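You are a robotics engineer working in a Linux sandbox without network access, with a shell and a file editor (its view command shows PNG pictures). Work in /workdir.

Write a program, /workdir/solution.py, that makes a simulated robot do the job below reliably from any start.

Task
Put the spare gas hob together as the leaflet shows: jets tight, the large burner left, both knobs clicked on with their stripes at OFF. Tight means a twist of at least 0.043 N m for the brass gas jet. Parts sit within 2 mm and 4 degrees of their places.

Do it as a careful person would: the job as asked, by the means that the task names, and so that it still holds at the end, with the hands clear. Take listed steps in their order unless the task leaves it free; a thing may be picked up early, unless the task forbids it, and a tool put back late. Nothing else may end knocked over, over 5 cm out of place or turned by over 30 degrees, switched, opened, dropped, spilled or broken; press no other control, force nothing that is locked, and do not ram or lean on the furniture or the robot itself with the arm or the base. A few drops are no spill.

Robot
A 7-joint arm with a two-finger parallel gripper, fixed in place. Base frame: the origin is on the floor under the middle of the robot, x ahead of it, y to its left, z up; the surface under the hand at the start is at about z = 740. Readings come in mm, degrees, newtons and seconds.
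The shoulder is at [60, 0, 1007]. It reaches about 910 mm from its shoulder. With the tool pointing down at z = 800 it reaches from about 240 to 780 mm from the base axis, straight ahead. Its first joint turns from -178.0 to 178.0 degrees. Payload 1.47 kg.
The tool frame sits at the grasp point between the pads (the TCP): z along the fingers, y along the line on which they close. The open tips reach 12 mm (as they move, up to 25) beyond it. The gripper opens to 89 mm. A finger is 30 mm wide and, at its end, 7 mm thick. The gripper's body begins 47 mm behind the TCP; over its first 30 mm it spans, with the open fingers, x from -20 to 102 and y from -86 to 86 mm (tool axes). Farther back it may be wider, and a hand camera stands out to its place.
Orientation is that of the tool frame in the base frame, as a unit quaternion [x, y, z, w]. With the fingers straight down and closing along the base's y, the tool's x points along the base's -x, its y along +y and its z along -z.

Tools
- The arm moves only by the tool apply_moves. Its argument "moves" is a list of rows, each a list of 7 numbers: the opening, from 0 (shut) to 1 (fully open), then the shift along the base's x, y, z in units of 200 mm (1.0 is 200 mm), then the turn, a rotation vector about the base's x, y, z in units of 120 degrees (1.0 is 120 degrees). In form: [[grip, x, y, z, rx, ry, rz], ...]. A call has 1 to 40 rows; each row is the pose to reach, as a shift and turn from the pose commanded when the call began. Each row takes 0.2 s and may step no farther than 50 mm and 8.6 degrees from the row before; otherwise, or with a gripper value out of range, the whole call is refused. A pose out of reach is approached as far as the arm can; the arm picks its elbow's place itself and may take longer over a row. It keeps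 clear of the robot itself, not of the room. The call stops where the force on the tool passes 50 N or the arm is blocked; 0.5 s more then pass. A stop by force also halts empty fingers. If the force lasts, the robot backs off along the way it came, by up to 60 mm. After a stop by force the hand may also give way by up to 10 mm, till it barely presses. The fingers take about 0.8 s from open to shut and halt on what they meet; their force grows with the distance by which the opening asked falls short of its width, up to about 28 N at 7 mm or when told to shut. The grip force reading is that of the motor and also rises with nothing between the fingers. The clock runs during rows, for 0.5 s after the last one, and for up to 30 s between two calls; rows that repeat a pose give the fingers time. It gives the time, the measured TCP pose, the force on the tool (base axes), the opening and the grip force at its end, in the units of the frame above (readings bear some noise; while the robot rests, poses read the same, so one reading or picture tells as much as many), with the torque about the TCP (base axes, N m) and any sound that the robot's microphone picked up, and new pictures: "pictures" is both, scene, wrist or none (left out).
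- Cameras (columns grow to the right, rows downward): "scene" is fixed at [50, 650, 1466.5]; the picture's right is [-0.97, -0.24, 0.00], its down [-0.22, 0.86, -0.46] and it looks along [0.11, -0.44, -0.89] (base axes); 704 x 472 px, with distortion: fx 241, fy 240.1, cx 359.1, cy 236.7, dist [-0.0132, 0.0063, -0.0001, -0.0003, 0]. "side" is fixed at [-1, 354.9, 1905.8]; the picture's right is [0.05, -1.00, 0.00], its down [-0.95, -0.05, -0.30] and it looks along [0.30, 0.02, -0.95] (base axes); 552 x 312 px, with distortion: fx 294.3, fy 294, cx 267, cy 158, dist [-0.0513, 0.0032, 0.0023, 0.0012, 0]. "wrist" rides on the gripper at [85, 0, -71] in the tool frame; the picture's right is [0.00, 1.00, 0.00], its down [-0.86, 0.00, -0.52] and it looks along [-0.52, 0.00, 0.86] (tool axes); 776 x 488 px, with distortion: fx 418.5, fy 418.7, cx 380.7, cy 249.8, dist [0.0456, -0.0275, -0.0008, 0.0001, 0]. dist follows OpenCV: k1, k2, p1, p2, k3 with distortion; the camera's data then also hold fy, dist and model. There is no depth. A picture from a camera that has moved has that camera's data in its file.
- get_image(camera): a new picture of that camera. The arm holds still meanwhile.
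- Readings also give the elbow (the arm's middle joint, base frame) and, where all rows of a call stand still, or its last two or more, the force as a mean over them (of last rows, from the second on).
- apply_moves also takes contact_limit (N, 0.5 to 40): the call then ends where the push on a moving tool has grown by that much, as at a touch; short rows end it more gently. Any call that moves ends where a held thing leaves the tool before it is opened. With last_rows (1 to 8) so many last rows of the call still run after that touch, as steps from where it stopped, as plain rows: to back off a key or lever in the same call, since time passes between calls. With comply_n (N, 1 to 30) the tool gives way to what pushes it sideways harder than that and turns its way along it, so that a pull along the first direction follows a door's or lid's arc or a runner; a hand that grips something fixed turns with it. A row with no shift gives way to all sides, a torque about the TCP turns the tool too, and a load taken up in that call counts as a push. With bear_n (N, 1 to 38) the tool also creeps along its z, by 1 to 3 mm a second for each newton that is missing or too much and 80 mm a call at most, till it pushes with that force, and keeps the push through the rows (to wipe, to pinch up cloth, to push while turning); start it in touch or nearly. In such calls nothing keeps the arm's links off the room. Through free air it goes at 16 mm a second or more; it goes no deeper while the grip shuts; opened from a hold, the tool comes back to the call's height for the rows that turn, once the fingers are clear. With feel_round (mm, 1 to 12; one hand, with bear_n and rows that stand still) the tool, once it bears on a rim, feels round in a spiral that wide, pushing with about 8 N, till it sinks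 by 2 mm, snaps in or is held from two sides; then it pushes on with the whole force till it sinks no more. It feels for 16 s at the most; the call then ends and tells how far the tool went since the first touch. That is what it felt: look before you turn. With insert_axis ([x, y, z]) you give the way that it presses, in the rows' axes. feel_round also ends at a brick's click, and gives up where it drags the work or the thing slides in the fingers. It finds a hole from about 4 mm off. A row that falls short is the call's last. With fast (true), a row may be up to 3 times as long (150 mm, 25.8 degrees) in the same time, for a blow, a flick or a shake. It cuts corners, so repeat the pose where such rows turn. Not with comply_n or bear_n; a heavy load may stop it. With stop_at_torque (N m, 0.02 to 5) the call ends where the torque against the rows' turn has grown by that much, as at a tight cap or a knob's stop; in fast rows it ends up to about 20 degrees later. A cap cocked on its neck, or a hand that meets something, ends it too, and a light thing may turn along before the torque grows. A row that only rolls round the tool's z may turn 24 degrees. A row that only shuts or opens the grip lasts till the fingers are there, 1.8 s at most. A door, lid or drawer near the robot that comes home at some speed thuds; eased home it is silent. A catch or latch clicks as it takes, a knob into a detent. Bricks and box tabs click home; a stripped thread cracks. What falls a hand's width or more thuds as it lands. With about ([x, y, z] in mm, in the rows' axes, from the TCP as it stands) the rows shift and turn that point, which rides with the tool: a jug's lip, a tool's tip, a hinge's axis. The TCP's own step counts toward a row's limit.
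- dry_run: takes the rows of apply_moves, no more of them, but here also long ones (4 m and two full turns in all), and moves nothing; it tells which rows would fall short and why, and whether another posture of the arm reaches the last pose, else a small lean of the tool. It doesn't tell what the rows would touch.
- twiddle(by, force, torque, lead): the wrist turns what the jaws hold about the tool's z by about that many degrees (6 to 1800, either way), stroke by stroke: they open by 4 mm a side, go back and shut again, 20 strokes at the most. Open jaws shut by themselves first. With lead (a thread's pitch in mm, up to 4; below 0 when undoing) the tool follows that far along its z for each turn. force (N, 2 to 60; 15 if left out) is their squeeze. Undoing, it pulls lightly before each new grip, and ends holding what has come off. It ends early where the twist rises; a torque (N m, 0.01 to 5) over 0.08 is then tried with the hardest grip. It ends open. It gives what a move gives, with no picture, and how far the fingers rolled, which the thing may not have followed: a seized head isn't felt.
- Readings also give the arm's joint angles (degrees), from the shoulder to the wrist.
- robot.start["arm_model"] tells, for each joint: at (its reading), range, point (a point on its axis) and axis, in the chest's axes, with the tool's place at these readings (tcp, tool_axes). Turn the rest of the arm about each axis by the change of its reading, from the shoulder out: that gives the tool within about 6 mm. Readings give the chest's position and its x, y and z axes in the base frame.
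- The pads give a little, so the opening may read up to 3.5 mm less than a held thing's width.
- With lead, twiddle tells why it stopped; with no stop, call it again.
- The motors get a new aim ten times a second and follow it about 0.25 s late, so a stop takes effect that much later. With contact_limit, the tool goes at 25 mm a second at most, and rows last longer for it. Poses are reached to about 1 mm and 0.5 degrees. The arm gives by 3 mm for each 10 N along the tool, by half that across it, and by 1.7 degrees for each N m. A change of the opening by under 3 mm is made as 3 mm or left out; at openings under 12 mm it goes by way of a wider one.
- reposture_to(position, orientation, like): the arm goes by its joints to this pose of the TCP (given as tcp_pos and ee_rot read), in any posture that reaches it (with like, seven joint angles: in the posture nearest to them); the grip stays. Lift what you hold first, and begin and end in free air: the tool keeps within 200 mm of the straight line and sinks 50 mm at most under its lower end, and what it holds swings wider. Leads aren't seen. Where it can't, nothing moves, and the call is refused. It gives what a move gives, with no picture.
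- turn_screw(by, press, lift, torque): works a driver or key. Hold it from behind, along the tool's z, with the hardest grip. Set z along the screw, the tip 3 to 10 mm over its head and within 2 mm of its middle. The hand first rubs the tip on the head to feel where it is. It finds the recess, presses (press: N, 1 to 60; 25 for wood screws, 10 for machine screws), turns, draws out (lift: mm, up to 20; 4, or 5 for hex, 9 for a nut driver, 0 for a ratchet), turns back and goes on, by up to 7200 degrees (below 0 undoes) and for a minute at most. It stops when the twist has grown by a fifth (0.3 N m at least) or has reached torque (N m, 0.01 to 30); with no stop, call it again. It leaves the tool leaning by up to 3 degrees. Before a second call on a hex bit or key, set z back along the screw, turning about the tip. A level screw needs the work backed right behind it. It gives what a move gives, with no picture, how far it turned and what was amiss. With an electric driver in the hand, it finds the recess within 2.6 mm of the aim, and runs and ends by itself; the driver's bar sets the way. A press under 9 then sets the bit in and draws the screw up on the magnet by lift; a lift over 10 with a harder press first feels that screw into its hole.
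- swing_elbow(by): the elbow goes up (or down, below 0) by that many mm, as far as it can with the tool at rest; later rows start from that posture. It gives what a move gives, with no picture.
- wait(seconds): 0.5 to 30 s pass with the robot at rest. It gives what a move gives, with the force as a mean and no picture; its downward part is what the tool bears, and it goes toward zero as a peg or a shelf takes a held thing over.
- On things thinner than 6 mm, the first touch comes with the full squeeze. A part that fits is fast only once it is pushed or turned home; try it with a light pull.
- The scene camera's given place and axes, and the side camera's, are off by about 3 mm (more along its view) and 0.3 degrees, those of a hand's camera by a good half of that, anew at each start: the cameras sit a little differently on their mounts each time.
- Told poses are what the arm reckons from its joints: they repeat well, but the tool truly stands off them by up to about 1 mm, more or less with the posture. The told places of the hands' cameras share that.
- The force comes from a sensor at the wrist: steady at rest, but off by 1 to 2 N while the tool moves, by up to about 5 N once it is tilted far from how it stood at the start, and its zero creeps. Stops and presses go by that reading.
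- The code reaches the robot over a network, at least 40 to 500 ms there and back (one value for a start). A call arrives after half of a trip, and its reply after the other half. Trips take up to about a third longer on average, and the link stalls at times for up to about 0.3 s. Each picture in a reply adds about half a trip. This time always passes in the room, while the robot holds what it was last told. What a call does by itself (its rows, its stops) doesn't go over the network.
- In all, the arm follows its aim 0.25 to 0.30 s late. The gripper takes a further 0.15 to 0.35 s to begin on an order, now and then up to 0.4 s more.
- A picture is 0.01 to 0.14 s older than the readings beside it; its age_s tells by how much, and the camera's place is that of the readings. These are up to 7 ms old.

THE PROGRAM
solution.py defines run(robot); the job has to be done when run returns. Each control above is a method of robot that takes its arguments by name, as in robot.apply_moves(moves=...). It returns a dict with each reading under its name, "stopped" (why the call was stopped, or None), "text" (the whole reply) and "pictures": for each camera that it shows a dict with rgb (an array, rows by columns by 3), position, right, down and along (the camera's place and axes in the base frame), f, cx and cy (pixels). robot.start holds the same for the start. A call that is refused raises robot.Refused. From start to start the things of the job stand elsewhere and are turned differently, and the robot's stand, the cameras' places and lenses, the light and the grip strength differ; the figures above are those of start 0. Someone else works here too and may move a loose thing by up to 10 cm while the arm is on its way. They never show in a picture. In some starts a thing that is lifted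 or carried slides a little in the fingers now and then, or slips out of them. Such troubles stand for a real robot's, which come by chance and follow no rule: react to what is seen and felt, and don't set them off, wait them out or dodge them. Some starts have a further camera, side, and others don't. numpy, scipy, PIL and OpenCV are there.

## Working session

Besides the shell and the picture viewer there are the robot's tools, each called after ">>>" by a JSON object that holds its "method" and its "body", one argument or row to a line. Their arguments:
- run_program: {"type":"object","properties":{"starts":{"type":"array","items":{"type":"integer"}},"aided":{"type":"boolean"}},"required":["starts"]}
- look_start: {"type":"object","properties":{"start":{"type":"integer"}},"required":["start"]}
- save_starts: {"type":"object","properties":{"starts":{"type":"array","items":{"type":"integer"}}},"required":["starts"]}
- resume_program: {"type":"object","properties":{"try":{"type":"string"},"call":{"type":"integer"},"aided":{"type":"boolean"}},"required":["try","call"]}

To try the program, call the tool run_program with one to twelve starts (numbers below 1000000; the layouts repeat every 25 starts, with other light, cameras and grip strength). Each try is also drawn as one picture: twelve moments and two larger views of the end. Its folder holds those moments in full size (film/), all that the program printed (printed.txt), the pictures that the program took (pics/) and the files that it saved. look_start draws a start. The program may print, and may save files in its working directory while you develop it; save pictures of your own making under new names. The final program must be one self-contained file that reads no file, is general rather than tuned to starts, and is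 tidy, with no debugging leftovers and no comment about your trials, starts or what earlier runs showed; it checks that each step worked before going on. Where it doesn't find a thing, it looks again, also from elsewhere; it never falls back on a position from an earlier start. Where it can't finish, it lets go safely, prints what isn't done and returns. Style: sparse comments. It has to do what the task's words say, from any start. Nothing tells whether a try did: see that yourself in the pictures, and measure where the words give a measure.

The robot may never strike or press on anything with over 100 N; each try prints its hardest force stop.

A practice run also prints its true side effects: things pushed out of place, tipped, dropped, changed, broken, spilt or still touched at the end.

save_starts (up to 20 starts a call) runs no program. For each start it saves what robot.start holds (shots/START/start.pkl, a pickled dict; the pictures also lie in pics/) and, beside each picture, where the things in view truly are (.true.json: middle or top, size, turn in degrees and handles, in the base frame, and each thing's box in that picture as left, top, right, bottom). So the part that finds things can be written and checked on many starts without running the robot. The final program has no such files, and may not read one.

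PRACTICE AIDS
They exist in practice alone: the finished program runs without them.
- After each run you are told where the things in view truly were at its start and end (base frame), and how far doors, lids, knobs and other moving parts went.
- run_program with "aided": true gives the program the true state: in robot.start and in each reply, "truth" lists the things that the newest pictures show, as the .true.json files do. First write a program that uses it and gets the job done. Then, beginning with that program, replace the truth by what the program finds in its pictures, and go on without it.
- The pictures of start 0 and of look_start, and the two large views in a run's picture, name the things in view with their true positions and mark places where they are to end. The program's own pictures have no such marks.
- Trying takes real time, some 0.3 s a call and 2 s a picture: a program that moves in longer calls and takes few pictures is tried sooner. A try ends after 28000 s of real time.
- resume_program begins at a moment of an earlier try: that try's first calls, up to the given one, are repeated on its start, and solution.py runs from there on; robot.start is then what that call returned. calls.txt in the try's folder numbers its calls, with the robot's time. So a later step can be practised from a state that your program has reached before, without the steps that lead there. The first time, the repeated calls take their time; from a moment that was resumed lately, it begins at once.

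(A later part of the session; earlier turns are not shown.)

```bash
cd /workdir && cat src/f_job.py | head -520
```

```text
LEFT, RIGHT = -1, 1
STEPS = ([(part, side) for part in (JET, TUBE, RING) for side in (LEFT, RIGHT)]
         + [(LARGE_CROWN, LEFT), (SMALL_CROWN, RIGHT), (LARGE_CAP, LEFT), (SMALL_CAP, RIGHT)]
         + [(part, side) for part in (SUPPORT, KNOB) for side in (LEFT, RIGHT)])
SURVEY = ((-430, -10), (-400, -220), (-140, -230), (140, -230), (400, -220), (430, -10))
BENCH = vec(0, -112, 0)
PITCHES = (-42, 38)
PINS = [(side * BURNER_X + x, y) for side in (LEFT, RIGHT) for x, y in [(0, SPINDLE_Y), *product((-62.5, 62.5), repeat=2)]]
HOB = Solid((*np.add(HOB_BODY, (-4, 4, -4, 4)), -100, .3), *[(x - 5, x + 5, y - 5, y + 5, -9, 11) for x, y in PINS])

# Per kind of part. tips: height of the finger tips over its foot; room: for each open finger;
# entry, short: how high over its seat it may first touch and may stay; score: the least in a close picture;
# band: from where to where its widest wall reaches; lying: its tilt once it has fallen over;
# topple: the tilt from which it still drops upright; cover: the part that hides it or holds it captive.
Handling = namedtuple('Handling', 'tips room entry short score band lying topple cover')
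HANDLING = {'jet': Handling(5, 5, 7, 4.7, .4, (0, 18), 90, 3, 'tube'),
            'tube': Handling(8, 5, 19, 2.5, .4, (0, 26), 90, 12, 'crown'),
            'ring': Handling(6.8, 5.5, 27, 3, .6, None, 180, 0, 'crown'),
            'crown': Handling(3, 6, 10, 2.5, .4, (8, 18), 180, 69, 'cap'),
            'cap': Handling(7, 6, 8, 2.7, .7, (6.5, 13.5), 180, 69, None),
            'support': Handling(44, 7, 10, 3.2, .6, None, 180, 0, None),
            'knob': Handling(14, 6, 11, 3.5, .4, (0, 11), 127, 48, None)}

# width: of what the fingers take; ready: the part may be fitted from this grip.
Grasp = namedtuple('Grasp', 'hand width ready')


def kind(part):
    return part.name.split()[-1]


def handling(part):
    return HANDLING[kind(part)]


def tilt_of(pose):
    return np.degrees(np.arccos(np.clip(pose.R[2, 2], -1, 1)))


def level_of(p):
    return TABLE if p[2] < HOB_TOP - 15 else HOB_TOP


def hand_points(opening):
    """Points on the fingers, the body and the camera in the tool frame."""
    backs = (0, 7, 14, 20, 26, 32, 42, 51, 60)
    fingers = [(x, side * (opening / 2 + y), tip(opening) - back) for x in np.linspace(-15, 15, 5) for side in (-1, 1)
               for back in backs for y in (0, np.interp(back, (0, 20, 32, 60), (7, 10, 15, 33)))]
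    body = [(x, y, -47) for x in np.linspace(-20, 105, 8) for y in np.linspace(-1, 1, 9) * (86 if x < 30 else 40)]
    return np.array(fingers + body)


def gripping(point, R, width):
    """The hand's pose that has point between its finger tips, near their lower corner if the hand leans."""
    back = 11 * np.clip((R[:, 0] @ UP) / .4, -1, 1)
    return Pose(point + UP * (15 - abs(back)) * abs(R[2, 0]) - R @ vec(-back, 0, tip(width)), R)


def release(part, axis):
    """The hand's pitch for putting down a part with this axis in the tool frame, and the tilt that is then left.

    The part ends upright if that tilt is within its topple angle, else lying.
    """
    if abs(axis[1]) > .7:
        return 0., 90.
    angle = np.degrees(np.arctan2(axis[0], -axis[2]))
    pitch = np.clip(angle, *PITCHES)
    if abs(angle - pitch) > handling(part).topple:
        pitch = np.clip(min((wrap(angle + way * handling(part).lying) for way in (-1, 1)), key=abs), *PITCHES)
    return pitch, abs(wrap(angle - pitch))


def upright_grasps(part, pose):
    """Grasps, as (cost, grasp), from which a part that stands upright, or a ring or support that leans, is fitted."""
    foot, radial, tips = pose.p, azimuth(pose.p), handling(part).tips
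    lean = Rotation.align_vectors([pose.R[:, 2]], [UP])[0].as_matrix()
    for pitch in (0, 10, 20, 30, 38) + (-15,) * bool(tilt_of(pose) > 1):
        if part is KNOB or part is SUPPORT:
            headings = bearing(lean.T @ pose.R[:, 0]) + np.arange(0, 360, 180 if part is KNOB else 90)
            ways = [(6 * abs(pitch) + (60 * k if part is KNOB else abs(wrap(heading - radial)) / 6), heading,
                     along(heading) * (-42 if part is SUPPORT else 0)) for k, heading in enumerate(headings)]
        else:
            ways = [(abs(pitch) * (5 if part is RING or part is JET else 1) + abs(swing) / 15, radial + swing, along(radial + swing + 90) * offset)
                    for swing in range(-135, 136, 15) for offset in ((-54.5, 54.5) if part is RING else (0,))]
        for cost, heading, offset in ways:
            hand = gripping(UP * tips + offset, tool(heading, pitch), part.width)
            yield cost, Grasp(Pose(foot + lean @ hand.p, lean @ hand.R), part.width, True)


def wall_grasps(part, pose, level, on_bench):
    """Grasps, as (cost, grasp), across a round part in any attitude, by which it is put down better."""
    axis, (low, high) = pose.R[:, 2], handling(part).band
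    width = 2 * norm(part.solid.edges[:, :2]).max()
    centre, flat = pose.p + axis * (low + high) / 2, along(bearing(axis) + 90)
    ways = [(turn(axis * spin) @ flat, width, axis * (high - low) / 2, 0) for spin in range(0, 360, 15)]
    if part is JET or part is TUBE:
        ways += [(way * axis, part.height, flat * width / 4, 70) for way in (-1, 1)]
    shift, depth = np.reshape(np.meshgrid(np.arange(-13.3, 13), (-.8, 1, 3, 4.5, 5.8, 8, 10)), (2, -1))
    for (y, width, wall, extra), pitch in product(ways, (-20, 0, 10, 20, 30, 38) + (45, 70) * on_bench):
        heading, roll = bearing(-y) - 90, -np.degrees(np.arcsin(np.clip(y[2], -1, 1)))
        if abs(roll) > 31 or not wrist_allows(centre, heading, pitch):
            continue
        R = turn(along(heading) * roll) @ tool(heading, pitch)
        inside = np.c_[shift, 0 * shift, tip(width) - depth]
        contact = inside[:, None] + np.linspace(-1, 1, 19)[:, None] * (wall @ R)
        hold = ((abs(contact[..., 0]) < 14) & (contact[..., 2] < tip(width) - 1.5)).mean(1) * 2 * norm(wall)
        corners = np.array(list(product((-15, 15), (-width / 2 - 12, width / 2 + 12), [tip(width)]))) - inside[:, None]
        clear = (centre[2] + corners @ R[2]).min(1) - level
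        last, left = release(part, axis @ R)
        up = tool(0, last)[2]
        drop = ((points_of(part, pose) - centre) @ R @ up).min() - (corners @ up).min(1)
        cost = (extra + abs(roll) + (abs(pitch) + abs(last)) / 2
                + abs(wrap(heading - azimuth(centre)) - 90 * (pitch > 40)) / 20
                + (.6 * left if left <= handling(part).topple else .7 * abs(left - handling(part).lying) + 30 + 120 * on_bench)
                + .7 * abs(shift) + 3 * (9 - np.minimum(hold, 9)) + 1.5 * (6 - np.minimum(depth, 6)) + 25 * np.maximum(drop + 1.1, 0))
        for i in np.flatnonzero((hold > 2.5) & (clear > .7)):
            yield cost[i], Grasp(Pose(centre - R @ inside[i], R), width, False)


class Job:
    def __init__(self, robot):
        self.robot, self.arm = robot, Arm(robot)
        self.fix, self.gains = np.zeros(6), np.ones(3)
        self.hob, self.held, self.last_axis = None, None, UP
        self.surveyed, self.visited, self.fitted, self.confirmed = [], [], [], []
        self.leads, self.origins, self.strays = {}, {}, set()
        self.setbacks, self.misses = 0, 0

    # Places

    def on_hob(self, place):
        return self.hob.p + self.hob.R @ place

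    def in_hob_frame(self, p):
        return (p - self.hob.p) @ self.hob.R

    @property
    def back(self):
        return bearing(self.hob.R[:, 1])

    def place_of(self, part, side):
        p = self.on_hob(vec(side * BURNER_X, SPINDLE_Y if part is KNOB else 0, part.seat))
        return Pose(p, Rz(self.back))

    def over_hob(self, p, margin=0.):
        q, (x0, x1, y0, y1) = self.in_hob_frame(p), HOB_BODY
        return (q[..., 0] > x0 - margin) & (q[..., 0] < x1 + margin) & (q[..., 1] > y0 - margin) & (q[..., 1] < y1 + margin)

    def below(self, p):
        return at_height(p, HOB_TOP if self.over_hob(p) else TABLE)

    def on_bench(self, p):
        return bool(norm((p - self.on_hob(BENCH))[:2]) < 35)

    @property
    def headroom(self):
        """The height above which nothing stands on the table or the hob."""
        return HOB_TOP + max([11] + [part.seat + part.height for part, _ in self.fitted])

    @property
    def cruise(self):
        """The height at which the empty hand travels."""
        return self.headroom + 42 + 55 * (self.arm.wary and bool(self.strays - {JET.name}))

    def depth_in_hob(self, points):
        """How deep points reach into the hob or what is fitted to it."""
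        depths = [HOB.depth(self.in_hob_frame(points))]
        for part, side in self.fitted:
            p, R = self.place_of(part, side)
            depths.append(part.solid.depth((points - p) @ R) + (6 if part is SUPPORT else 1.5))
        return np.max(depths)

    def intrusion(self, hand, opening):
        """How deep the hand would reach into the hob, its parts, the leaflet or past the table's ends."""
        points = hand_points(opening) @ hand.R.T + hand.p
        x, y, z = self.in_hob_frame(points).T
        return max(0., self.depth_in_hob(points), np.minimum(300 - abs(x), y - 150 - .35 * z).max(), abs(x).max() - 660)

    # Looking

    def snap(self):
        picture = self.robot.get_image(camera='wrist')['pictures']['wrist']
        return View(picture, self.arm.measured, self.arm.width, self.fix, self.gains)

    def viewpoint(self, target, distance, twist=0., pitch=25):
        """A pose within reach from which the camera looks at target, from as straight above as it can."""
        side = 1 if self.in_hob_frame(target)[0] > 0 else -1
        for extra, lean, swing in product((0, 40, 90), range(pitch, 60, 5), (0, 30, -30, 60, -60, 90)):
            R = tool(azimuth(target) + twist + side * swing, lean)
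            p = target - R @ (GAZE * (distance + extra) + CAMERA)
            pose = Pose(at_height(p, max(p[2], 822)), R)
            if within_reach(pose, 12) and self.intrusion(pose, 89) == 0:
                return pose
        raise OutOfSight('the hand finds no place to look from')

    def look_at(self, target, distance, twist=0., pitch=25, opening=89):
        pose = self.viewpoint(target, distance, twist, pitch)
        self.arm.rise(self.cruise)
        self.arm.opening = opening
        self.arm.travel(pose, self.cruise, empty=True)
        return self.snap()

    def find_hob(self, afresh=False):
        pictures = {} if afresh else self.robot.start['pictures']
        views = [View(picture, self.arm.measured if name == 'wrist' else None) for name, picture in pictures.items()]
        for direction in (None, 0, -25, 25, -50, 50):
            if direction is not None:
                self.arm.rise(950)
                self.arm.unfold(direction)
                self.arm.go(SHOULDER + Rz(direction) @ vec(400, 0, 100), tool(direction, 45))
                views = [self.snap()]
            guess = guess_hob(views) if views else None
            if guess is not None:
                self.hob = guess
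                self.arm.unfold(azimuth(guess.p))
                if self.locate_hob():
                    return
        raise GaveUp('the hob is not to be found')

    def locate_hob(self):
        """Finds the hob afresh by its words, from higher up if need be."""
        for distance, twist in ((250, 0), (330, 0), (330, 50), (330, -50)):
            view = self.look_at(self.on_hob(vec(20, -100, 0)), distance, twist)
            rough = search_words(view, self.hob)
            sightings = read_words(view, rough) if rough else []
            if len(sightings) >= 2 and np.ptp([place[0] for _, place, _ in sightings]) > 100:
                self.update_hob(fit_hob(sightings, rough)[0])
                return True
        return False

    def update_hob(self, hob):
        swing = rotvec(hob.R @ self.hob.R.T)
        share = .25 if norm(hob.p - self.hob.p) < 3 and norm(swing) < 1 else 1
        self.hob = Pose(self.hob.p + share * (hob.p - self.hob.p), turn(share * swing) @ self.hob.R)

    def calibrate(self):
        """Views of the words from several sides tell how the hand camera really sits."""
        for extra in (0, 25, 50):
            views = [self.look_at(self.on_hob(vec(20, -103, 0)), distance + extra, twist, pitch) for twist, pitch, distance in
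                     ((0, 25, 190), (80, 25, 230), (80, 0, 210), (0, 0, 180), (-80, 0, 210), (-80, 25, 230))]
            self.gains = self.gains * white_balance(views, self.hob)
            self.survey()
            readings = [read_words(view, self.hob) for view in views + self.surveyed]
            sightings = sum(readings, [])
            if sum(map(bool, readings[:len(views)])) >= 5 and len(sightings) >= 10:
                hob, fix, misses = fit_hob(sightings, self.hob, self.fix)
                if np.percentile(misses, 80) < 1.5:
                    self.hob, self.fix = hob, fix
                    return
            self.watch_hob()

    def hob_unmoved(self, view):
        misses = [norm(view.project(self.on_hob(place)) - pixel) * norm(self.on_hob(place) - view.eye) / view.data['f']
                  for _, place, pixel in read_words(view, self.hob)]
        return bool(misses) and np.median(misses) < 3

    def track_hob(self, view):
        """Refines the hob's pose from a picture; False if that does not show the hob in its place."""
        sightings = read_words(view, self.hob)
        if len(sightings) < 2 or np.ptp([place[0] for _, place, _ in sightings]) < 100:
            return self.hob_unmoved(view)
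        hob, _, misses = fit_hob(sightings, self.hob)
        if misses.max() > 1.5:
            return False
        self.update_hob(hob)
        return True

    def watch_hob(self, place=vec(15, -55, 0), distance=275, twist=0):
        """A picture of the hob's top, after which the hob's pose is sure."""
        def look():
            target = self.on_hob(place)
            return self.look_at(target, distance, twist + wrap(self.back - azimuth(target)), opening=3)

        view = look()
        if self.track_hob(view):
            return view
        if not self.locate_hob():
            self.find_hob(afresh=True)
        return look()

    def survey(self, shift=0.):
        places = [vec(x + shift * np.sign(x), y + shift, TABLE - HOB_TOP) for x, y in SURVEY]
        self.surveyed, self.visited = [self.look_at(self.on_hob(place), 350) for place in places], []

    def behind_hob(self, p, view):
        return p[2] < HOB_TOP and self.over_hob(p + (view.eye - p) * (HOB_TOP - p[2]) / (view.eye[2] - p[2]))

    def is_loose(self, part, p, view):
        """Whether a part that seems to stand at p can be a loose one."""
        x, y, _ = self.in_hob_frame(p)
        if level_of(p) == TABLE:
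            return (not self.behind_hob(p + UP * part.face, view) and not self.over_hob(p, 4) and not (170 < x < 215 and 10 < y < 60)
                    and abs(x) < 680 and -380 < y < (160 if abs(x) < 280 else 300))
        taken = [self.place_of(other, side).p for other, side in self.fitted if other.name == part.name]
        return self.over_hob(p) and all(norm((other - p)[:2]) > 15 for other in taken)

    def sightings(self, view, part, half, levels):
        """Loose parts of a kind in a picture, as (score, pose)."""
        found = []
        for level in levels:
            centre = view.eye + view.axes[2] * (level - view.eye[2]) / view.axes[2][2]
            if level > TABLE and not self.over_hob(centre, 40):
                continue
            crowns = [pose.p for other in CROWNS if part is JET or part is TUBE
                      for score, pose in spot(view, other, centre, half) if score > .4]
            found += [(score, pose) for score, pose in spot(view, part, centre, half)
                      if self.is_loose(part, pose.p, view) and all(norm((p - pose.p)[:2]) > 38 for p in crowns)]
        return found

    def examine(self, part, p):
        """Looks closely round p for a part that rests on a level. Returns its exact pose and the picture, or None."""
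        levels = (TABLE, HOB_TOP, HOB_TOP + part.seat) if part.seat > 5 else (TABLE, HOB_TOP)
        for attempt in range(4):
            distance = {'support': 255, 'ring': 205}.get(kind(part), 185 if level_of(p) == TABLE else 160 + part.seat)
            view = self.look_at(at_height(p, level_of(p)), distance, twist=35 * (attempt // 2))
            found = [(score, pose) for score, pose in self.sightings(view, part, 180, levels) if score > handling(part).score]
            if not found:
                return None
            pose = max(found, key=lambda f: f[0] - norm((f[1].p - p)[:2]) / 100)[1]
            if norm((pose.p - p)[:2]) < 30:
                exact = measure(view, part, pose)
                if exact is not None:
                    return exact, view
            p = pose.p
        return None

    def look_round(self, part, p, half):
        """Possible poses of a part that lies anyhow within half of p, from pictures taken on three sides."""
        views = [self.look_at(p, 190 + max(half / 2, norm(part.solid.edges[:, :3]).max()), twist, pitch, opening=3)
                 for twist, pitch in ((65, 0), (-65, 0), (0, 25))]
        levels = [(TABLE + z, lambda q: ~self.over_hob(q, -10)) for z in (0, 6, 13)]
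        levels += [(HOB_TOP + z, lambda q: self.over_hob(q, 10)) for z in (0, 4, 8, 13, 19, 26)]
        known = [(other, self.place_of(other, side)) for other, side in self.fitted]
        poses = [pose for share, pose in fallen_poses(views, part, p + UP * 10, half, levels, known)
                 if share > .5 and self.is_possible(part, pose)]
        return poses, views[-1]

    def is_possible(self, part, pose):
        points = points_of(part, pose)
        twins = [self.place_of(other, side).p for other, side in self.fitted if other is part]
        return (TABLE - 4 < points[:, 2].min() and self.depth_in_hob(points) < 8.5
                and all(norm(pose.p - p) > 15 for p in twins))

    def settled(self, part, pose):
        """The pose made exact where the part lies on the table or the hob as such parts do."""
        if part is TUBE and abs(pose.R[2, 2]) < .85 and pose.R[:, 2] @ self.last_axis < 0:
            pose = turned_over(pose, 13)
        middle = middle_of(part, pose)
        if abs(tilt_of(pose) - handling(part).lying) < 10:
            R = Rz(bearing(pose.R[:, 2])) @ turn([0, handling(part).lying - tilt_of(pose), 0]) @ Rz(-bearing(pose.R[:, 2])) @ pose.R
            flat = Pose(middle - R[:, 2] * part.height / 2, R)
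            gap = points_of(part, flat)[:, 2].min() - level_of(middle)
            if abs(gap) < 3.5:
                return Pose(flat.p - UP * gap, R)
        return pose

    def examine_fallen(self, part, p):
        """As examine, for a part in any attitude."""
        poses, view = self.look_round(part, at_height(p, level_of(p)), 24 if self.on_bench(p) and part.name not in self.strays else 99)
        if poses and norm((middle_of(part, poses[0]) - p)[:2]) > 40:
            p = middle_of(part, poses[0])
            poses, view = self.look_round(part, at_height(p, level_of(p)), 15)
        if not poses:
            return self.examine(part, p)
        pose = self.settled(part, poses[0])
        upright = tilt_of(pose) < 20 and self.examine(part, pose.p)
        return upright or ((pose, view) if tilt_of(pose) > 4 or pose.p[2] > TABLE + 4 else None)

    def ranked_leads(self, part, side, dead_ends):
        """Places not yet visited where the survey shows something like the part, the likeliest first."""
        shapes = [KNOB_FROM_AFAR if part is KNOB else part] + [blob(part)] * (part.name in self.strays and part in (TUBE, *CROWNS))
        ranked = [(min(score, .85) + .05 * np.tanh(side * self.in_hob_frame(pose.p)[0] / 200) - .25 * (pose.p[2] > TABLE)
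                   - .15 * sum(norm(pose.p - other) < 60 for other in dead_ends), pose.p)
                  for view, shape in product(self.surveyed, shapes) for score, pose in self.sightings(view, shape, 320, (TABLE, HOB_TOP))
                  if score > .75 * handling(part).score]
        leads = []
        for _, p in sorted(ranked, key=lambda r: -r[0]):
            if all(norm(p - other) > 25 for other in leads + [place for other, place in self.visited if other is part]):
                leads.append(p)
        return leads[:6]

    def find(self, part, side):
        """The pose of a loose part of this kind, and a close picture of it."""
        leads, dead_ends = self.leads.pop(part.name, []), []
        if leads and part.name in self.strays and self.over_hob(leads[0], 30):
            leads += [self.on_hob(vec(way * BURNER_X, -40, 0)) for way in (side, -side)]
        for search in range(5):
            if search > 1:
                self.survey(shift=(0, 50, -40)[search - 2])
                self.surveyed.append(self.look_at(self.on_hob(vec(0, -30, 0)), 300))
            if search > 2:
                self.strays.add(part.name)
            for p in self.ranked_leads(part, side, dead_ends) if search else leads:
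                self.visited.append((part, p))
                try:
                    found = (self.examine_fallen if part.name in self.strays and part is not JET else self.examine)(part, p)
                except OutOfSight:
                    found = None
                if found:
                    return found
                dead_ends.append(p)
        raise GaveUp(f'the {part.name} is not to be found')

    # Gripping

    def clutter(self, view, hand, width, opening):
        """How much that is not bare table lies where the open fingers come down."""
        x, y = np.meshgrid(np.linspace(-20, 20, 11), np.linspace(width / 2 + 4, opening / 2 + 24, 10))
        weight = np.tile(ramp(y, opening / 2 + 26, opening / 2 + 8), (2, 1))
        R = Rz(heading_of(hand.R))
        foot = at_height(hand.p + hand.R[:, 2] * tip(opening), TABLE + 10)
        points = foot + np.tile(x, (2, 1))[..., None] * R[:, 0] + np.vstack([y, -y])[..., None] * R[:, 1]
        rgb, seen = view.sample(view.project(points))
        return float(((1 - materials(rgb)['red']) * seen * weight).sum() / weight.sum())

    def choose_grasp(self, part, pose, view):
        middle = middle_of(part, pose)
        level, options = level_of(points_of(part, pose).min(0)), []
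        if tilt_of(pose) < 1 or not handling(part).band:
            options += upright_grasps(part, pose)
        if handling(part).band:
            detour = 200 if options else 0
            options += [(cost + detour, grasp) for cost, grasp in wall_grasps(part, pose, level, self.on_bench(middle))]
        ranked = []
        for cost, grasp in sorted(options, key=lambda o: o[0]):
            if ranked and cost > min(r[0] for r in ranked) + 12:
                break
            hand, opening = grasp.hand, grasp.width + 2 * handling(part).room
            if within_reach(hand) and within_reach(Pose(at_height(hand.p, self.headroom + 45), hand.R), 0):
                depth = max(self.intrusion(hand, opening), self.intrusion(hand, grasp.width))
                cost += 60 * depth + 100 * (depth > 0)
                if level == TABLE and part is not SUPPORT and not (part is KNOB and grasp.ready):
                    cost += 150 * self.clutter(view, hand, grasp.width, opening)
                ranked.append((cost, grasp))
        if not ranked:
            raise Trouble(f'the {part.name} is out of reach')
        ranked.sort(key=lambda r: r[0])
        close = [grasp for cost, grasp in ranked if cost < ranked[0][0] + 12]
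        return close[self.misses % len(close)]

    def still_there(self, view, part, pose):
        if self.behind_hob(pose.p, view):
            return True
        if part is JET:
            rgb, seen, _ = view.plan(middle_of(JET, pose), 5, .5)
            return np.maximum(materials(rgb)['brass'], ~seen).mean() > .4
        now, share = fit_outline([view], part.outline, pose, on_level(part))
        return share > .4 and norm(now.p - pose.p) < 3

    def grip(self, part, pose, grasp):
        arm, (hand, width, ready), points = self.arm, grasp, points_of(part, pose)
        place = at_height(middle_of(part, pose), level_of(points.min(0)))
        self.leads[part.name] = [place]
        self.visited += [(other, place) for other, _ in STEPS]
        arm.rise(self.cruise)
        arm.opening = width + 2 * handling(part).room
        arm.wary |= self.intrusion(hand, arm.opening) > 0
        way = (UP - hand.R[:, 1] * hand.R[2, 1]) / (1 - hand.R[2, 1] ** 2)
        tips = (hand.p + hand_points(width) @ hand.R.T)[:, 2].min()
        above = Pose(hand.p + way * (points[:, 2].max() - tips + 12), hand.R)
        arm.travel(above, max(above.p[2], self.cruise), empty=True)
        if (part is JET or tilt_of(pose) < 1) and self.misses < 3 and not self.still_there(self.snap(), part, pose):
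            raise Trouble(f'the {part.name} is no longer where it was')
        if arm.go(hand.p - way * 3 * (hand.R[2, 0] > .8), step=2.5, contact_limit=3):
            if arm.p[2] > hand.p[2] + 2.5:
                raise Trouble(f'the fingers met something beside the {part.name}')
            arm.go(arm.p + UP * 1.1)
        arm.grip(0)
        if not max(width - 3, 1) < arm.width < width + 2.5:
            raise Trouble(f'the fingers did not get the {part.name}')
        inside, axes = arm.R.T @ (pose.p - arm.p), arm.R.T @ pose.R
        inside[1] = np.sign(inside[1]) * 54 if part is RING else -axes[1, 2] * part.height / 2 * (not ready)
        self.held = Held(part, inside, axes, width)
        if ready and tilt_of(pose) < 1 and place[2] == TABLE:
            self.origins[part.name] = pose

    def has_part(self):
        return self.held is not None and self.arm.width > max(self.held.width - 3, 1)

    def held_at(self, hand):
        """The held part's pose when the hand is at this one."""
        return Pose(hand.p + hand.R @ self.held.p, hand.R @ self.held.R)

    def is_fast(self):
        """A light pull on the gripped part; a loose one comes up with it."""
        arm, start = self.arm, self.arm.p
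        if not arm.go(start + UP * 12, step=1.5, contact_limit=9 if self.held.part is SUPPORT else 4):
            return False
        arm.go(start)
        return True

    def ease_out(self):
        """Lifts a part that lies against a burner up and away from it."""
        middle = middle_of(self.held.part, self.held_at(self.arm.measured))
        for side in (LEFT, RIGHT):
            away = (middle - self.place_of(JET, side).p) * FLAT
            if 20 < norm(away) < 75:
                self.arm.go(self.arm.p + UP * 16 + away / norm(away) * 10, step=2, contact_limit=8)

    def resting(self, place, R):
        """The hand's pose that has the held part rest on a level surface at place."""
        pose = self.held_at(Pose(0, R))
        return Pose(place - at_height(middle_of(self.held.part, pose), points_of(self.held.part, pose)[:, 2].min()), R)

    def carry(self, hand, least=0.):
        """Brings the hand over this pose, with the held part clear of everything."""
        height = max(least, *[self.resting(UP * (self.headroom + 20), R).p[2] for R in (self.arm.R, hand.R)])
        self.arm.travel(Pose(at_height(hand.p, height), hand.R), height)
        if not self.has_part():
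            raise Trouble(f'the {self.held.part.name} is no longer in the fingers')

    def carry_to_hob(self, hand):
        """As carry, but makes sure that the hob is still there. Returns a picture from over the pose."""
        self.carry(hand)
        view = self.snap()
        if self.setbacks >= 3 or self.hob_unmoved(view):
            return view
        for x in (20, -30):
```

```bash
cd /workdir && sed -n 520,790p src/f_job.py
```

```text
        for x in (20, -30):
            self.carry(Pose(self.on_hob(vec(x, -125, 0)), tool(self.back, np.clip(pitch_of(hand.R), 0, 20))), 880)
            if self.hob_unmoved(self.snap()):
                self.carry(hand)
                return self.snap()
        self.put_back()
        raise Trouble('the hob is not to be seen in its place')

    def let_go(self):
        pose = self.held_at(self.arm.measured)
        self.leads[self.held.part.name], self.last_axis = [self.below(middle_of(self.held.part, pose))], pose.R[:, 2]
        self.arm.grip(min(self.arm.width + 9, 89))
        self.held = None

    def resting_hand(self, place, headings=()):
        """A pose for putting the held part down at place as nearly upright as may be, with one of these headings if possible."""
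        pitch, now = release(self.held.part, self.held.R[:, 2])[0], heading_of(self.arm.R) - azimuth(self.arm.p)
        others = azimuth(place) + now + np.array(sorted(range(-180, 180, 10), key=abs))
        hands = [self.resting(place, tool(heading, pitch)) for heading in (*headings, *others)
                 if wrist_allows(place, heading, pitch)]
        return min(hands, key=lambda hand: max(1.5, self.intrusion(Pose(hand.p + UP * 3, hand.R), self.arm.width + 9))
                   + 100 * (not within_reach(hand)))

    def put_down(self, hand):
        arm = self.arm
        self.carry(hand)
        arm.descend(at_height(arm.p, min(arm.p[2], hand.p[2] + 18)))
        if not arm.lower(hand.p[2] - 8, step=1.5):
            arm.lower(self.resting(UP * (TABLE - 8), arm.R).p[2], step=2)
        self.let_go()

    def put_back(self):
        """Puts the held part where such a part was last taken from the table."""
        origin = self.origins.get(self.held.part.name)
        hand = origin and self.resting_hand(origin.p, bearing(origin.R[:, 0]) + np.arange(0, 360, 90) if self.held.part is SUPPORT else ())
        self.put_down(hand if hand and within_reach(hand) else self.resting_hand(self.on_hob(BENCH)))

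    def put_on_bench(self, headings=()):
        """Puts the held part between the spindles: upright if the hand turns so far, else so that a low hand can take it."""
        part, bench = self.held.part, self.on_hob(BENCH)
        pitch, left = release(part, self.held.R[:, 2])
        if left > handling(part).topple and handling(part).lying < 180:
            headings = [self.back + (50 if part is KNOB else 90) + 180 - bearing(tool(0, pitch) @ self.held.R[:, 2])]
        if left > 3:
            self.strays.add(part.name)
        hand = self.resting_hand(bench, headings)
        if not self.over_hob(self.arm.p):
            self.carry_to_hob(hand)
        self.put_down(hand)

    def draw_near(self):
        """Slides the gripped support along the hob's side till an upright hand reaches it."""
        arm = self.arm
        upright, way = tool(heading_of(arm.R)), -self.hob.R[:, 1]
        start = arm.p + arm.R[:, 2] * 25 + UP * 25
        distance = next((d for d in range(30, 160, 10) if within_reach(Pose(start + way * d + UP * 90, upright), 15)), 160)
        arm.go(arm.p + UP * 1.5)
        arm.go(arm.p + way * distance, step=5, contact_limit=12)
        self.let_go()

    # Fitting

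    def in_hand(self, view):
        """How far forward the held part seems to sit in the hand, and the share of its outline that fits."""
        ahead, across = along(heading_of(view.hand.R)), view.hand.R[:, 1]
        give = np.array([[*ahead * 5, 0, 0, 0], [*across, 0, 0, 0], [0, 0, 0, *across * 3]])
        pose, share = fit_outline([view], self.held.part.outline, self.held_at(view.hand), give)
        return (pose.p - view.hand.p) @ view.hand.R[:, 0], share

    def has_slid(self, first, view):
        (before, was), (now, share) = self.in_hand(first), self.in_hand(view)
        return share < .55 * was or abs(now - before) > 2.5

    def aim(self, part, side):
        """The hand's pose that puts the held part in its place."""
        place, pitch = self.place_of(part, side).p, release(part, self.held.R[:, 2])[0]
        headings = [self.back] if part is KNOB or part is SUPPORT else azimuth(place) + vec(0, 30, -30, 60, -60, 45, -45, 15, -15)
        hands = [Pose(place - R @ self.held.p, R) for R in [tool(heading, pitch) for heading in headings]]
        return next((hand for hand in hands if within_reach(hand, 12) and self.intrusion(hand, self.arm.width + 9) < 2), hands[0])

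    def lower_home(self, part, z):
        """Lowers the held part to its seat, feeling for the way in where it catches. Returns how far short it is."""
        arm = self.arm
        arm.descend(at_height(arm.p, z + handling(part).entry + 3))
        arm.lower(z - 6)
        for reach in (2, 3.5):
            if arm.p[2] < z + handling(part).short:
                break
            arm.send([Pose(arm.p, arm.R)] * 3, bear_n=4, feel_round=reach, insert_axis=[0, 0, -1])
            arm.lower(z - 6)
        return arm.p[2] - z

    def start_thread(self):
        for _ in range(2):
            self.arm.send([Pose(self.arm.p, Rz(-12 * k) @ self.arm.R) for k in range(1, 6)], bear_n=3)
        if not self.is_fast():
            raise Trouble('the jet has not caught its thread')

    def tighten(self):
        arm = self.arm
        arm.grip(22)
        self.held = None
        arm.go(arm.p, Rz(azimuth(arm.p) - heading_of(arm.R)) @ arm.R)
        for _ in range(4):
            arm.adopt(self.robot.twiddle(by=1200, force=15, torque=.07, lead=1.))
            if 'rose to the torque' in arm.reply['text']:
                break
            if arm.reply['stopped']:
                raise Trouble(arm.reply['stopped'])
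        arm.opening = arm.width
        rest = self.robot.wait(seconds=.5)['moment'][2]
        arm.grip(0)
        twist = 0.
        for _ in range(12):
            arm.send([Pose(arm.p, Rz(-2.5) @ arm.R)] * 2)
            twist = arm.reply['moment'][2] - rest
            if twist > .065:
                break
        arm.grip(22)
        if twist <= .065:
            raise Trouble('the jet is not tight')

    def click_on(self):
        for force in (14, 24, 33, 40):
            self.arm.lower(self.arm.p[2] - 30, limit=force, step=1)
            if 'snap' in self.arm.reply['text'] or 'click' in self.arm.reply['text']:
                break
        else:
            if not self.is_fast():
                raise Trouble('the knob did not click on')
        self.let_go()

    def put_in_place(self, part, side):
        first, hand = self.snap(), self.aim(part, side)
        if self.has_slid(first, self.carry_to_hob(hand)) and self.setbacks < 5:
            raise Trouble(f'the {part.name} has slid in the fingers')
        short = self.lower_home(part, hand.p[2])
        if short > handling(part).short or (short < -2.5 and part in CROWNS + CAPS):
            self.arm.wary = True
            self.clear_hand()
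            self.inspect()
            raise Trouble(f'the {part.name} does not find its seat')
        if part is JET:
            self.start_thread()
            self.tighten()
        elif part is KNOB:
            self.click_on()
        else:
            self.let_go()

    def advance(self, part, side):
        """Takes the part one stage on; True once it is fitted."""
        pose, view = self.find(part, side)
        in_place = tilt_of(pose) < 1 and norm(pose.p - self.place_of(part, side).p) < 3.5
        if in_place and part is not JET and part is not KNOB:
            self.confirmed.append((part, side))
            return True
        grasp = self.choose_grasp(part, pose, view)
        self.grip(part, pose, grasp)
        self.misses = 0
        if in_place and self.is_fast():
            self.confirmed.append((part, side))
            self.tighten() if part is JET else self.let_go()
            return True
        self.ease_out()
        if not grasp.ready:
            self.put_on_bench()
        elif part is KNOB and self.held.R[0, 0] < 0:
            self.put_on_bench([self.back + 90])
        elif part is SUPPORT and tilt_of(pose) < 1 and pitch_of(grasp.hand.R) > 5 and level_of(pose.p) == TABLE:
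            self.draw_near()
        else:
            self.put_in_place(part, side)
            return True
        return False

    def sits_right(self, view, part, side):
        place = self.place_of(part, side)
        pose, share = fit_outline([view], part.outline, place, on_level(part))
        return share > .55 and norm(pose.p - place.p) < 3.5 and norm(rotvec(pose.R @ place.R.T)) < 4

    def inspect(self):
        """Looks whether the fitted parts sit right, and strikes off those that don't."""
        view = self.watch_hob()
        covers = [(kind(part), side) for part, side in self.fitted]
        for part, side in self.fitted[::-1]:
            if (handling(part).cover, side) in covers or (part, side) in self.confirmed or self.sits_right(view, part, side):
                continue
            place = vec(side * 50, -110 if part is KNOB else -70, 0)
            if not any(self.sits_right(self.watch_hob(place, 235, twist), part, side) for twist in (0, 40)):
                print(f'the {part.name} does not sit right')
                self.fitted.remove((part, side))
                self.leads[part.name] = [self.below(self.place_of(part, side).p)]
                self.strays.add(part.name)
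                self.arm.wary = True

    def clear_hand(self):
        """Leaves the hand empty and in free air."""
        arm = self.arm
        if self.has_part():
            if self.held.part in (JET, KNOB) and self.over_hob(arm.p) and self.is_fast():
                self.let_go()
            elif self.held.part in (RING, SUPPORT):
                self.put_back()
            else:
                self.put_down(self.resting_hand(self.on_hob(BENCH)))
        elif self.held:
            self.leads[self.held.part.name] = [self.below(middle_of(self.held.part, self.held_at(arm.measured)))]
            self.strays.add(self.held.part.name)
            self.held = None
        elif arm.opening == 0:
            arm.grip(min(arm.width + 9, 89))
        arm.rise(self.cruise)

    def run(self):
        self.find_hob()
        self.calibrate()
        setbacks, troubled = Counter(), False
        while troubled or len(self.fitted) < len(STEPS):
            part, side = next((step for step in STEPS if step not in self.fitted), STEPS[-1])
            self.setbacks = setbacks[part.name, side]
            if self.setbacks >= 10:
                raise GaveUp(f'the {part.name} would not go on')
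            try:
                if troubled:
                    self.clear_hand()
                    self.watch_hob()
                    troubled = False
                elif self.advance(part, side):
                    self.fitted.append((part, side))
                    self.leads.pop(part.name, None)
                    if all(step in self.fitted for step in STEPS if step[0] is part):
                        self.strays.discard(part.name)
                    self.arm.wary = bool(self.strays)
                    self.inspect()
                    setbacks[part.name, side] += 1
                else:
                    setbacks[part.name, side] += .25
            except (Trouble, self.robot.Refused) as trouble:
                print(f'{trouble}; trying again')
                setbacks[part.name, side] += 1
                if self.held is None:
                    self.strays.add(part.name)
                    self.misses += 1
                self.arm.wary = troubled = True

    def withdraw(self):
        for _ in range(3):
            try:
                if self.hob is not None:
                    self.clear_hand()
                self.arm.rise(950)
                return
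            except (Trouble, self.robot.Refused) as trouble:
                print(trouble)


def run(robot):
    job = Job(robot)
    try:
        job.run()
    except (Trouble, GaveUp, robot.Refused) as trouble:
        print(trouble)
    job.withdraw()
    for part, side in STEPS:
        if (part, side) not in job.fitted:
            print(f"Not done: the {'left' if side == LEFT else 'right'} {part.name}")
```

```bash
cd /workdir && cat src/a_geom.py src/b_arm.py src/c_vision.py
```

```text
"""Puts the spare gas hob together as its leaflet shows. Units: mm, degrees, newtons."""
from collections import Counter, namedtuple
from itertools import combinations, product

import cv2
import numpy as np
from scipy.linalg import block_diag
from scipy.optimize import least_squares
from scipy.spatial.transform import Rotation

TABLE, HOB_TOP = 740., 790.
SHOULDER = np.array([60., 0, 1007])
UP = np.array([0, 0, 1.])
FLAT = np.array([1., 1, 0])
CAMERA = np.array([85., 0, -71])
GAZE = np.array([-.518, 0, .8555])

# Hob frame: origin on its top midway between the studs, x to the right, y to the back.
BURNER_X, SPINDLE_Y = 88., -118.
HOB_BODY = (-178, 178, -151, 89)
WORDS = (((-88.7, -88.5, .7), 20), ((87.2, -88.5, .7), 20), ((-39.8, -117.9, .7), 36), ((134.5, -118.1, .7), 34.5))

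Pose = namedtuple('Pose', 'p R')
Held = namedtuple('Held', 'part p R width')


class Trouble(Exception):
    """A step did not work and may be tried again."""


class OutOfSight(Trouble):
    """The hand camera cannot be brought to look at a place."""


class GaveUp(Exception):
    """The job cannot go on."""


def vec(*v):
    return np.array(v, float)


def turn(v):
    return Rotation.from_rotvec(v, degrees=True).as_matrix()


def rotvec(R):
    return Rotation.from_matrix(R).as_rotvec(degrees=True)


def Rz(a):
    return turn([0, 0, a])


def wrap(a):
    return (a + 180) % 360 - 180


def norm(v):
    return np.linalg.norm(v, axis=-1)


def ramp(x, lo, hi):
    return np.clip((x - lo) / (hi - lo), 0, 1)


def along(a):
    return Rz(a)[:, 0]


def bearing(v):
    return np.degrees(np.arctan2(v[1], v[0]))


def azimuth(p):
    return bearing(p - SHOULDER)


def at_height(p, z):
    return vec(p[0], p[1], z)


def tool(heading, pitch=0.):
    """Hand with its camera side toward heading, the fingers swung that way by pitch."""
    return Rz(heading) @ turn([0, -pitch, 0]) @ np.diag([1., -1, -1])


def heading_of(R):
    return bearing(-R[:, 1]) - 90


def pitch_of(R):
    return np.degrees(np.arctan2(R[2, 0], -R[2, 2]))


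def tip(width):
    """How far the finger tips reach beyond the TCP."""
    return np.interp(width, [0, 13, 25, 36, 53, 71, 89], [24.1, 24.9, 24.9, 24.3, 22.2, 18.4, 12])


def slack(p, R):
    """How much farther the arm could stretch at this pose."""
    d = p - R[:, 2] * 246.8 - SHOULDER
    a = d @ R[:, 2]
    return 648 - np.hypot(a, norm(d - a * R[:, 2]) - 76)


def wrist_allows(p, heading, pitch):
    """A hand that lies low has to point across the arm, or the wrist would stretch straight."""
    return (pitch - 20 if pitch > 40 else -145) < wrap(heading - azimuth(p)) < 145


def within_reach(pose, spare=6):
    twist = wrap(heading_of(pose.R) - azimuth(pose.p))
    return spare < slack(*pose) < 440 and abs(twist) < 160


class Arm:
    """Keeps the pose last commanded, since the rows of each call count from it."""

    def __init__(self, robot):
        self.robot = robot
        self.opening, self.wary = robot.start['width'], False
        self.adopt(robot.start)

    @property
    def measured(self):
        return Pose(np.array(self.reply['tcp_pos']), Rotation.from_quat(self.reply['ee_rot']).as_matrix())

    @property
    def width(self):
        return self.reply['width']

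    def adopt(self, reply):
        self.reply = reply
        self.p, self.R = self.measured
        self.readings = 1

    def send(self, poses, **options):
        """Runs the rows; True if they ended at the touch or twist that was asked for."""
        rows = [[min(self.opening / 89, 1.), *map(float, (p - self.p) / 200), *map(float, rotvec(R @ self.R.T) / 120)]
                for p, R in poses]
        start, reply = self.p, self.robot.apply_moves(moves=rows, **options)
        self.reply, (self.p, self.R) = reply, poses[-1]
        way, why = self.p - start, reply['stopped'] or ''
        touched = 'as much as was asked' in why
        if touched and 'contact_limit' in options:
            self.p = start + way * ((self.measured.p - start) @ way) / (way @ way)
        elif why or 'bear_n' in options or 'out of reach' in reply['text']:
            self.adopt(reply)
        elif norm(way) > 1:
            self.readings += 1
            share, now = max(.2, 1 / self.readings), self.measured
            self.p, self.R = self.p + share * (now.p - self.p), turn(share * rotvec(now.R @ self.R.T)) @ self.R
        if why and not touched and not ('feel_round' in options and self.width > 1):
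            raise Trouble(why)
        return touched

    def go(self, p, R=None, step=45., **options):
        """Straight to p; the hand turns the way that keeps the wrist within its range."""
        R = self.R if R is None else R
        start, first, last = self.p, heading_of(self.R), heading_of(R)
        swing = wrap(azimuth(p) - azimuth(start)) + wrap(last - azimuth(p)) - wrap(first - azimuth(start))
        lean = Rz(-first) @ self.R
        tilt = rotvec(Rz(-last) @ R @ lean.T)
        count = int(max(1, np.ceil(norm(p - start) / step), np.ceil(norm(swing * UP + tilt) / 8)))
        poses = [Pose(start + t * (p - start), Rz(first + t * swing) @ turn(t * tilt) @ lean)
                 for t in np.arange(1, count + 1) / count]
        size = 18 if abs(swing) > 100 else 40
        return any(self.send(poses[i:i + size], **options) for i in range(0, count, size))

    def lower(self, z, limit=2.5, step=1.5):
        return self.go(at_height(self.p, z), step=step, contact_limit=limit)

    def descend(self, p, R=None):
        """Down through what should be free air; by feel while things may lie in the way."""
        if not self.wary or self.p[2] - p[2] < 2:
            self.go(p, R)
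        elif self.go(p, R, step=5, contact_limit=8):
            raise Trouble('the hand met something on its way down')

    def rise(self, z):
        for height in (min(z, self.p[2] + 40), z):
            if height > self.p[2] + 1:
                self.go(drawn_in(at_height(self.p, height), self.R))

    def grip(self, opening):
        self.opening = opening
        self.send([Pose(self.p, self.R)])

    def travel(self, pose, height, empty=False):
        """Up to height, across and down."""
        self.rise(height)
        self.go(drawn_in(at_height(pose.p, max(height, pose.p[2])), pose.R), pose.R)
        joints = self.reply['joint angles']
        if empty and abs(joints[2]) > 50:
            self.rise(height + 60)
            twist = wrap(heading_of(self.R) - azimuth(self.p))
            self.reposture(self.p, self.R, [azimuth(self.p), joints[1], 0, joints[3], 0, joints[5], -twist])
        elif abs(joints[2]) > 25:
            self.adopt(self.robot.swing_elbow(by=250))
        if norm(self.p - pose.p) > 1.2:
            self.descend(*pose)

    def reposture(self, p, R, like):
        try:
            self.adopt(self.robot.reposture_to(position=p.tolist(), orientation=Rotation.from_matrix(R).as_quat().tolist(),
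                                               like=[float(angle) for angle in like]))
        except self.robot.Refused:
            self.go(p, R)

    def unfold(self, direction):
        """Elbow up and camera outward, well above everything."""
        self.reposture(SHOULDER + along(direction) * 400, tool(direction), [direction, 0, 0, 115, 0, 65, 0])


class View:
    """A picture with its camera. hand, width: the tool's pose and opening; fix, gains: the camera's corrections."""

    def __init__(self, picture, hand=None, width=89., fix=np.zeros(6), gains=1.):
        self.data, self.hand = picture, hand
        self.rgb = blur(np.asarray(picture['rgb']) * gains, .6)
        self.free = np.ones(self.rgb.shape[:2], np.float32)
        self.mount(fix)
        for side in (-1, 1) if hand else ():
            corners = [(x, side * (width / 2 + y), tip(width) - back) for x in (-15.5, 15.5)
                       for y, back in ((-.5, -.5), (8, -.5), (-.5, 65), (20, 42), (36, 65))]
            pixels = self.project(np.array(corners) @ hand.R.T + hand.p)
            cv2.fillConvexPoly(self.free, cv2.convexHull(pixels.round().astype(np.int32)), 0)

    def mount(self, fix):
        R = self.hand.R if self.hand else np.eye(3)
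        self.eye = np.array(self.data['position']) + R @ fix[:3]
        self.axes = np.array([self.data[k] for k in ('right', 'down', 'along')]) @ turn(R @ fix[3:]).T

    def project(self, points):
        c, q = self.data, (np.asarray(points) - self.eye) @ self.axes.T
        depth = np.maximum(q[..., 2], 1e-3)
        x, y = q[..., 0] / depth, q[..., 1] / depth
        k1, k2, p1, p2, k3 = c.get('dist', np.zeros(5))
        r = x * x + y * y
        s = np.minimum(r, 1.3 * (c['cx'] ** 2 + c['cy'] ** 2) / c['f'] ** 2)
        g = 1 + k1 * s + k2 * s * s + k3 * s ** 3
        u = c['cx'] + c['f'] * (x * g + 2 * p1 * x * y + p2 * (s + 2 * x * x))
        v = c['cy'] + c.get('fy', c['f']) * (y * g + p1 * (s + 2 * y * y) + 2 * p2 * x * y)
        return np.clip(np.stack([u, v], -1), -3000, 3000)

    def sample(self, pixels):
        """Colours at a grid of pixels, and which of them are in plain sight."""
        u = pixels.astype(np.float32)
        return (cv2.remap(self.rgb, u, None, cv2.INTER_LINEAR, borderMode=cv2.BORDER_REPLICATE),
                cv2.remap(self.free, u, None, cv2.INTER_LINEAR) > .99)

    def plan(self, centre, half, res, R=np.eye(3)):
        """The plane through centre as seen from straight above: colours, sight and points."""
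        nx, ny = np.round(np.broadcast_to(half, 2) / res).astype(int)
        x, y = np.meshgrid(np.arange(-nx, nx + 1) * res, np.arange(-ny, ny + 1) * res)
        points = centre + x[..., None] * R[:, 0] + y[..., None] * R[:, 1]
        return *self.sample(self.project(points)), points


def materials(rgb):
    c = np.log(rgb + 6)
    warm, yellow, light = c[..., 0] - c[..., 1], c[..., 1] - c[..., 2], rgb.mean(-1)
    grey = ramp(warm, .34, .18) * ramp(yellow, .36, .22)
    return dict(red=ramp(warm - yellow, .12, .3) * ramp(warm, .12, .26), brass=ramp(yellow, .36, .56), grey=grey,
                gold=ramp(yellow, .5, .65), crown=np.maximum(ramp(yellow, .25, .45), ramp(light, 190, 230)),
                steel=grey * ramp(light, 35, 70), black=grey * ramp(light, 85, 50), dull=grey * ramp(light, 150, 110),
                pale=np.maximum(ramp(yellow, .25, .45), grey * ramp(light, 90, 130)))


def blur(image, sigma):
    return cv2.GaussianBlur(np.float32(image), (0, 0), sigma)


def convolve(image, kernel):
    return cv2.filter2D(np.float32(image), -1, np.float32(kernel), borderType=cv2.BORDER_CONSTANT)


def polar(radius):
    x, y = np.meshgrid(*[np.arange(-int(radius) - 2, int(radius) + 3.)] * 2)
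    return np.hypot(x, y), np.arctan2(y, x)


def band_mean(image, seen, r0, r1):
    r = polar(r1)[0]
    band = (r >= r0) & (r <= r1)
    return convolve(image * seen, band) / np.maximum(convolve(seen, band), .6 * band.sum())


def circle_support(rgb, seen, radius):
    """For each point, how much of a circle round it runs along edges."""
    c = blur(np.log(rgb + 15), .8)
    gy, gx = np.gradient(c, axis=(0, 1))
    xx, yy, xy = (gx * gx).sum(-1), (gy * gy).sum(-1), (gx * gy).sum(-1)
    weight = seen / (xx + yy + .06 ** 2)
    r, a = polar(radius + 1)
    ring = ramp(abs(r - radius), 1.3, .3)
    total = convolve((xx - yy) * weight, ring * np.cos(2 * a)) + convolve(2 * xy * weight, ring * np.sin(2 * a))
    return np.maximum(total, 0) / np.maximum(convolve(seen, ring), .75 * ring.sum())


def peaks(score, gap, floor):
    top = (score == cv2.dilate(score, np.ones((gap, gap)))) & (score > floor)
    return sorted(zip(*np.nonzero(top)), key=lambda i: -score[i])
```

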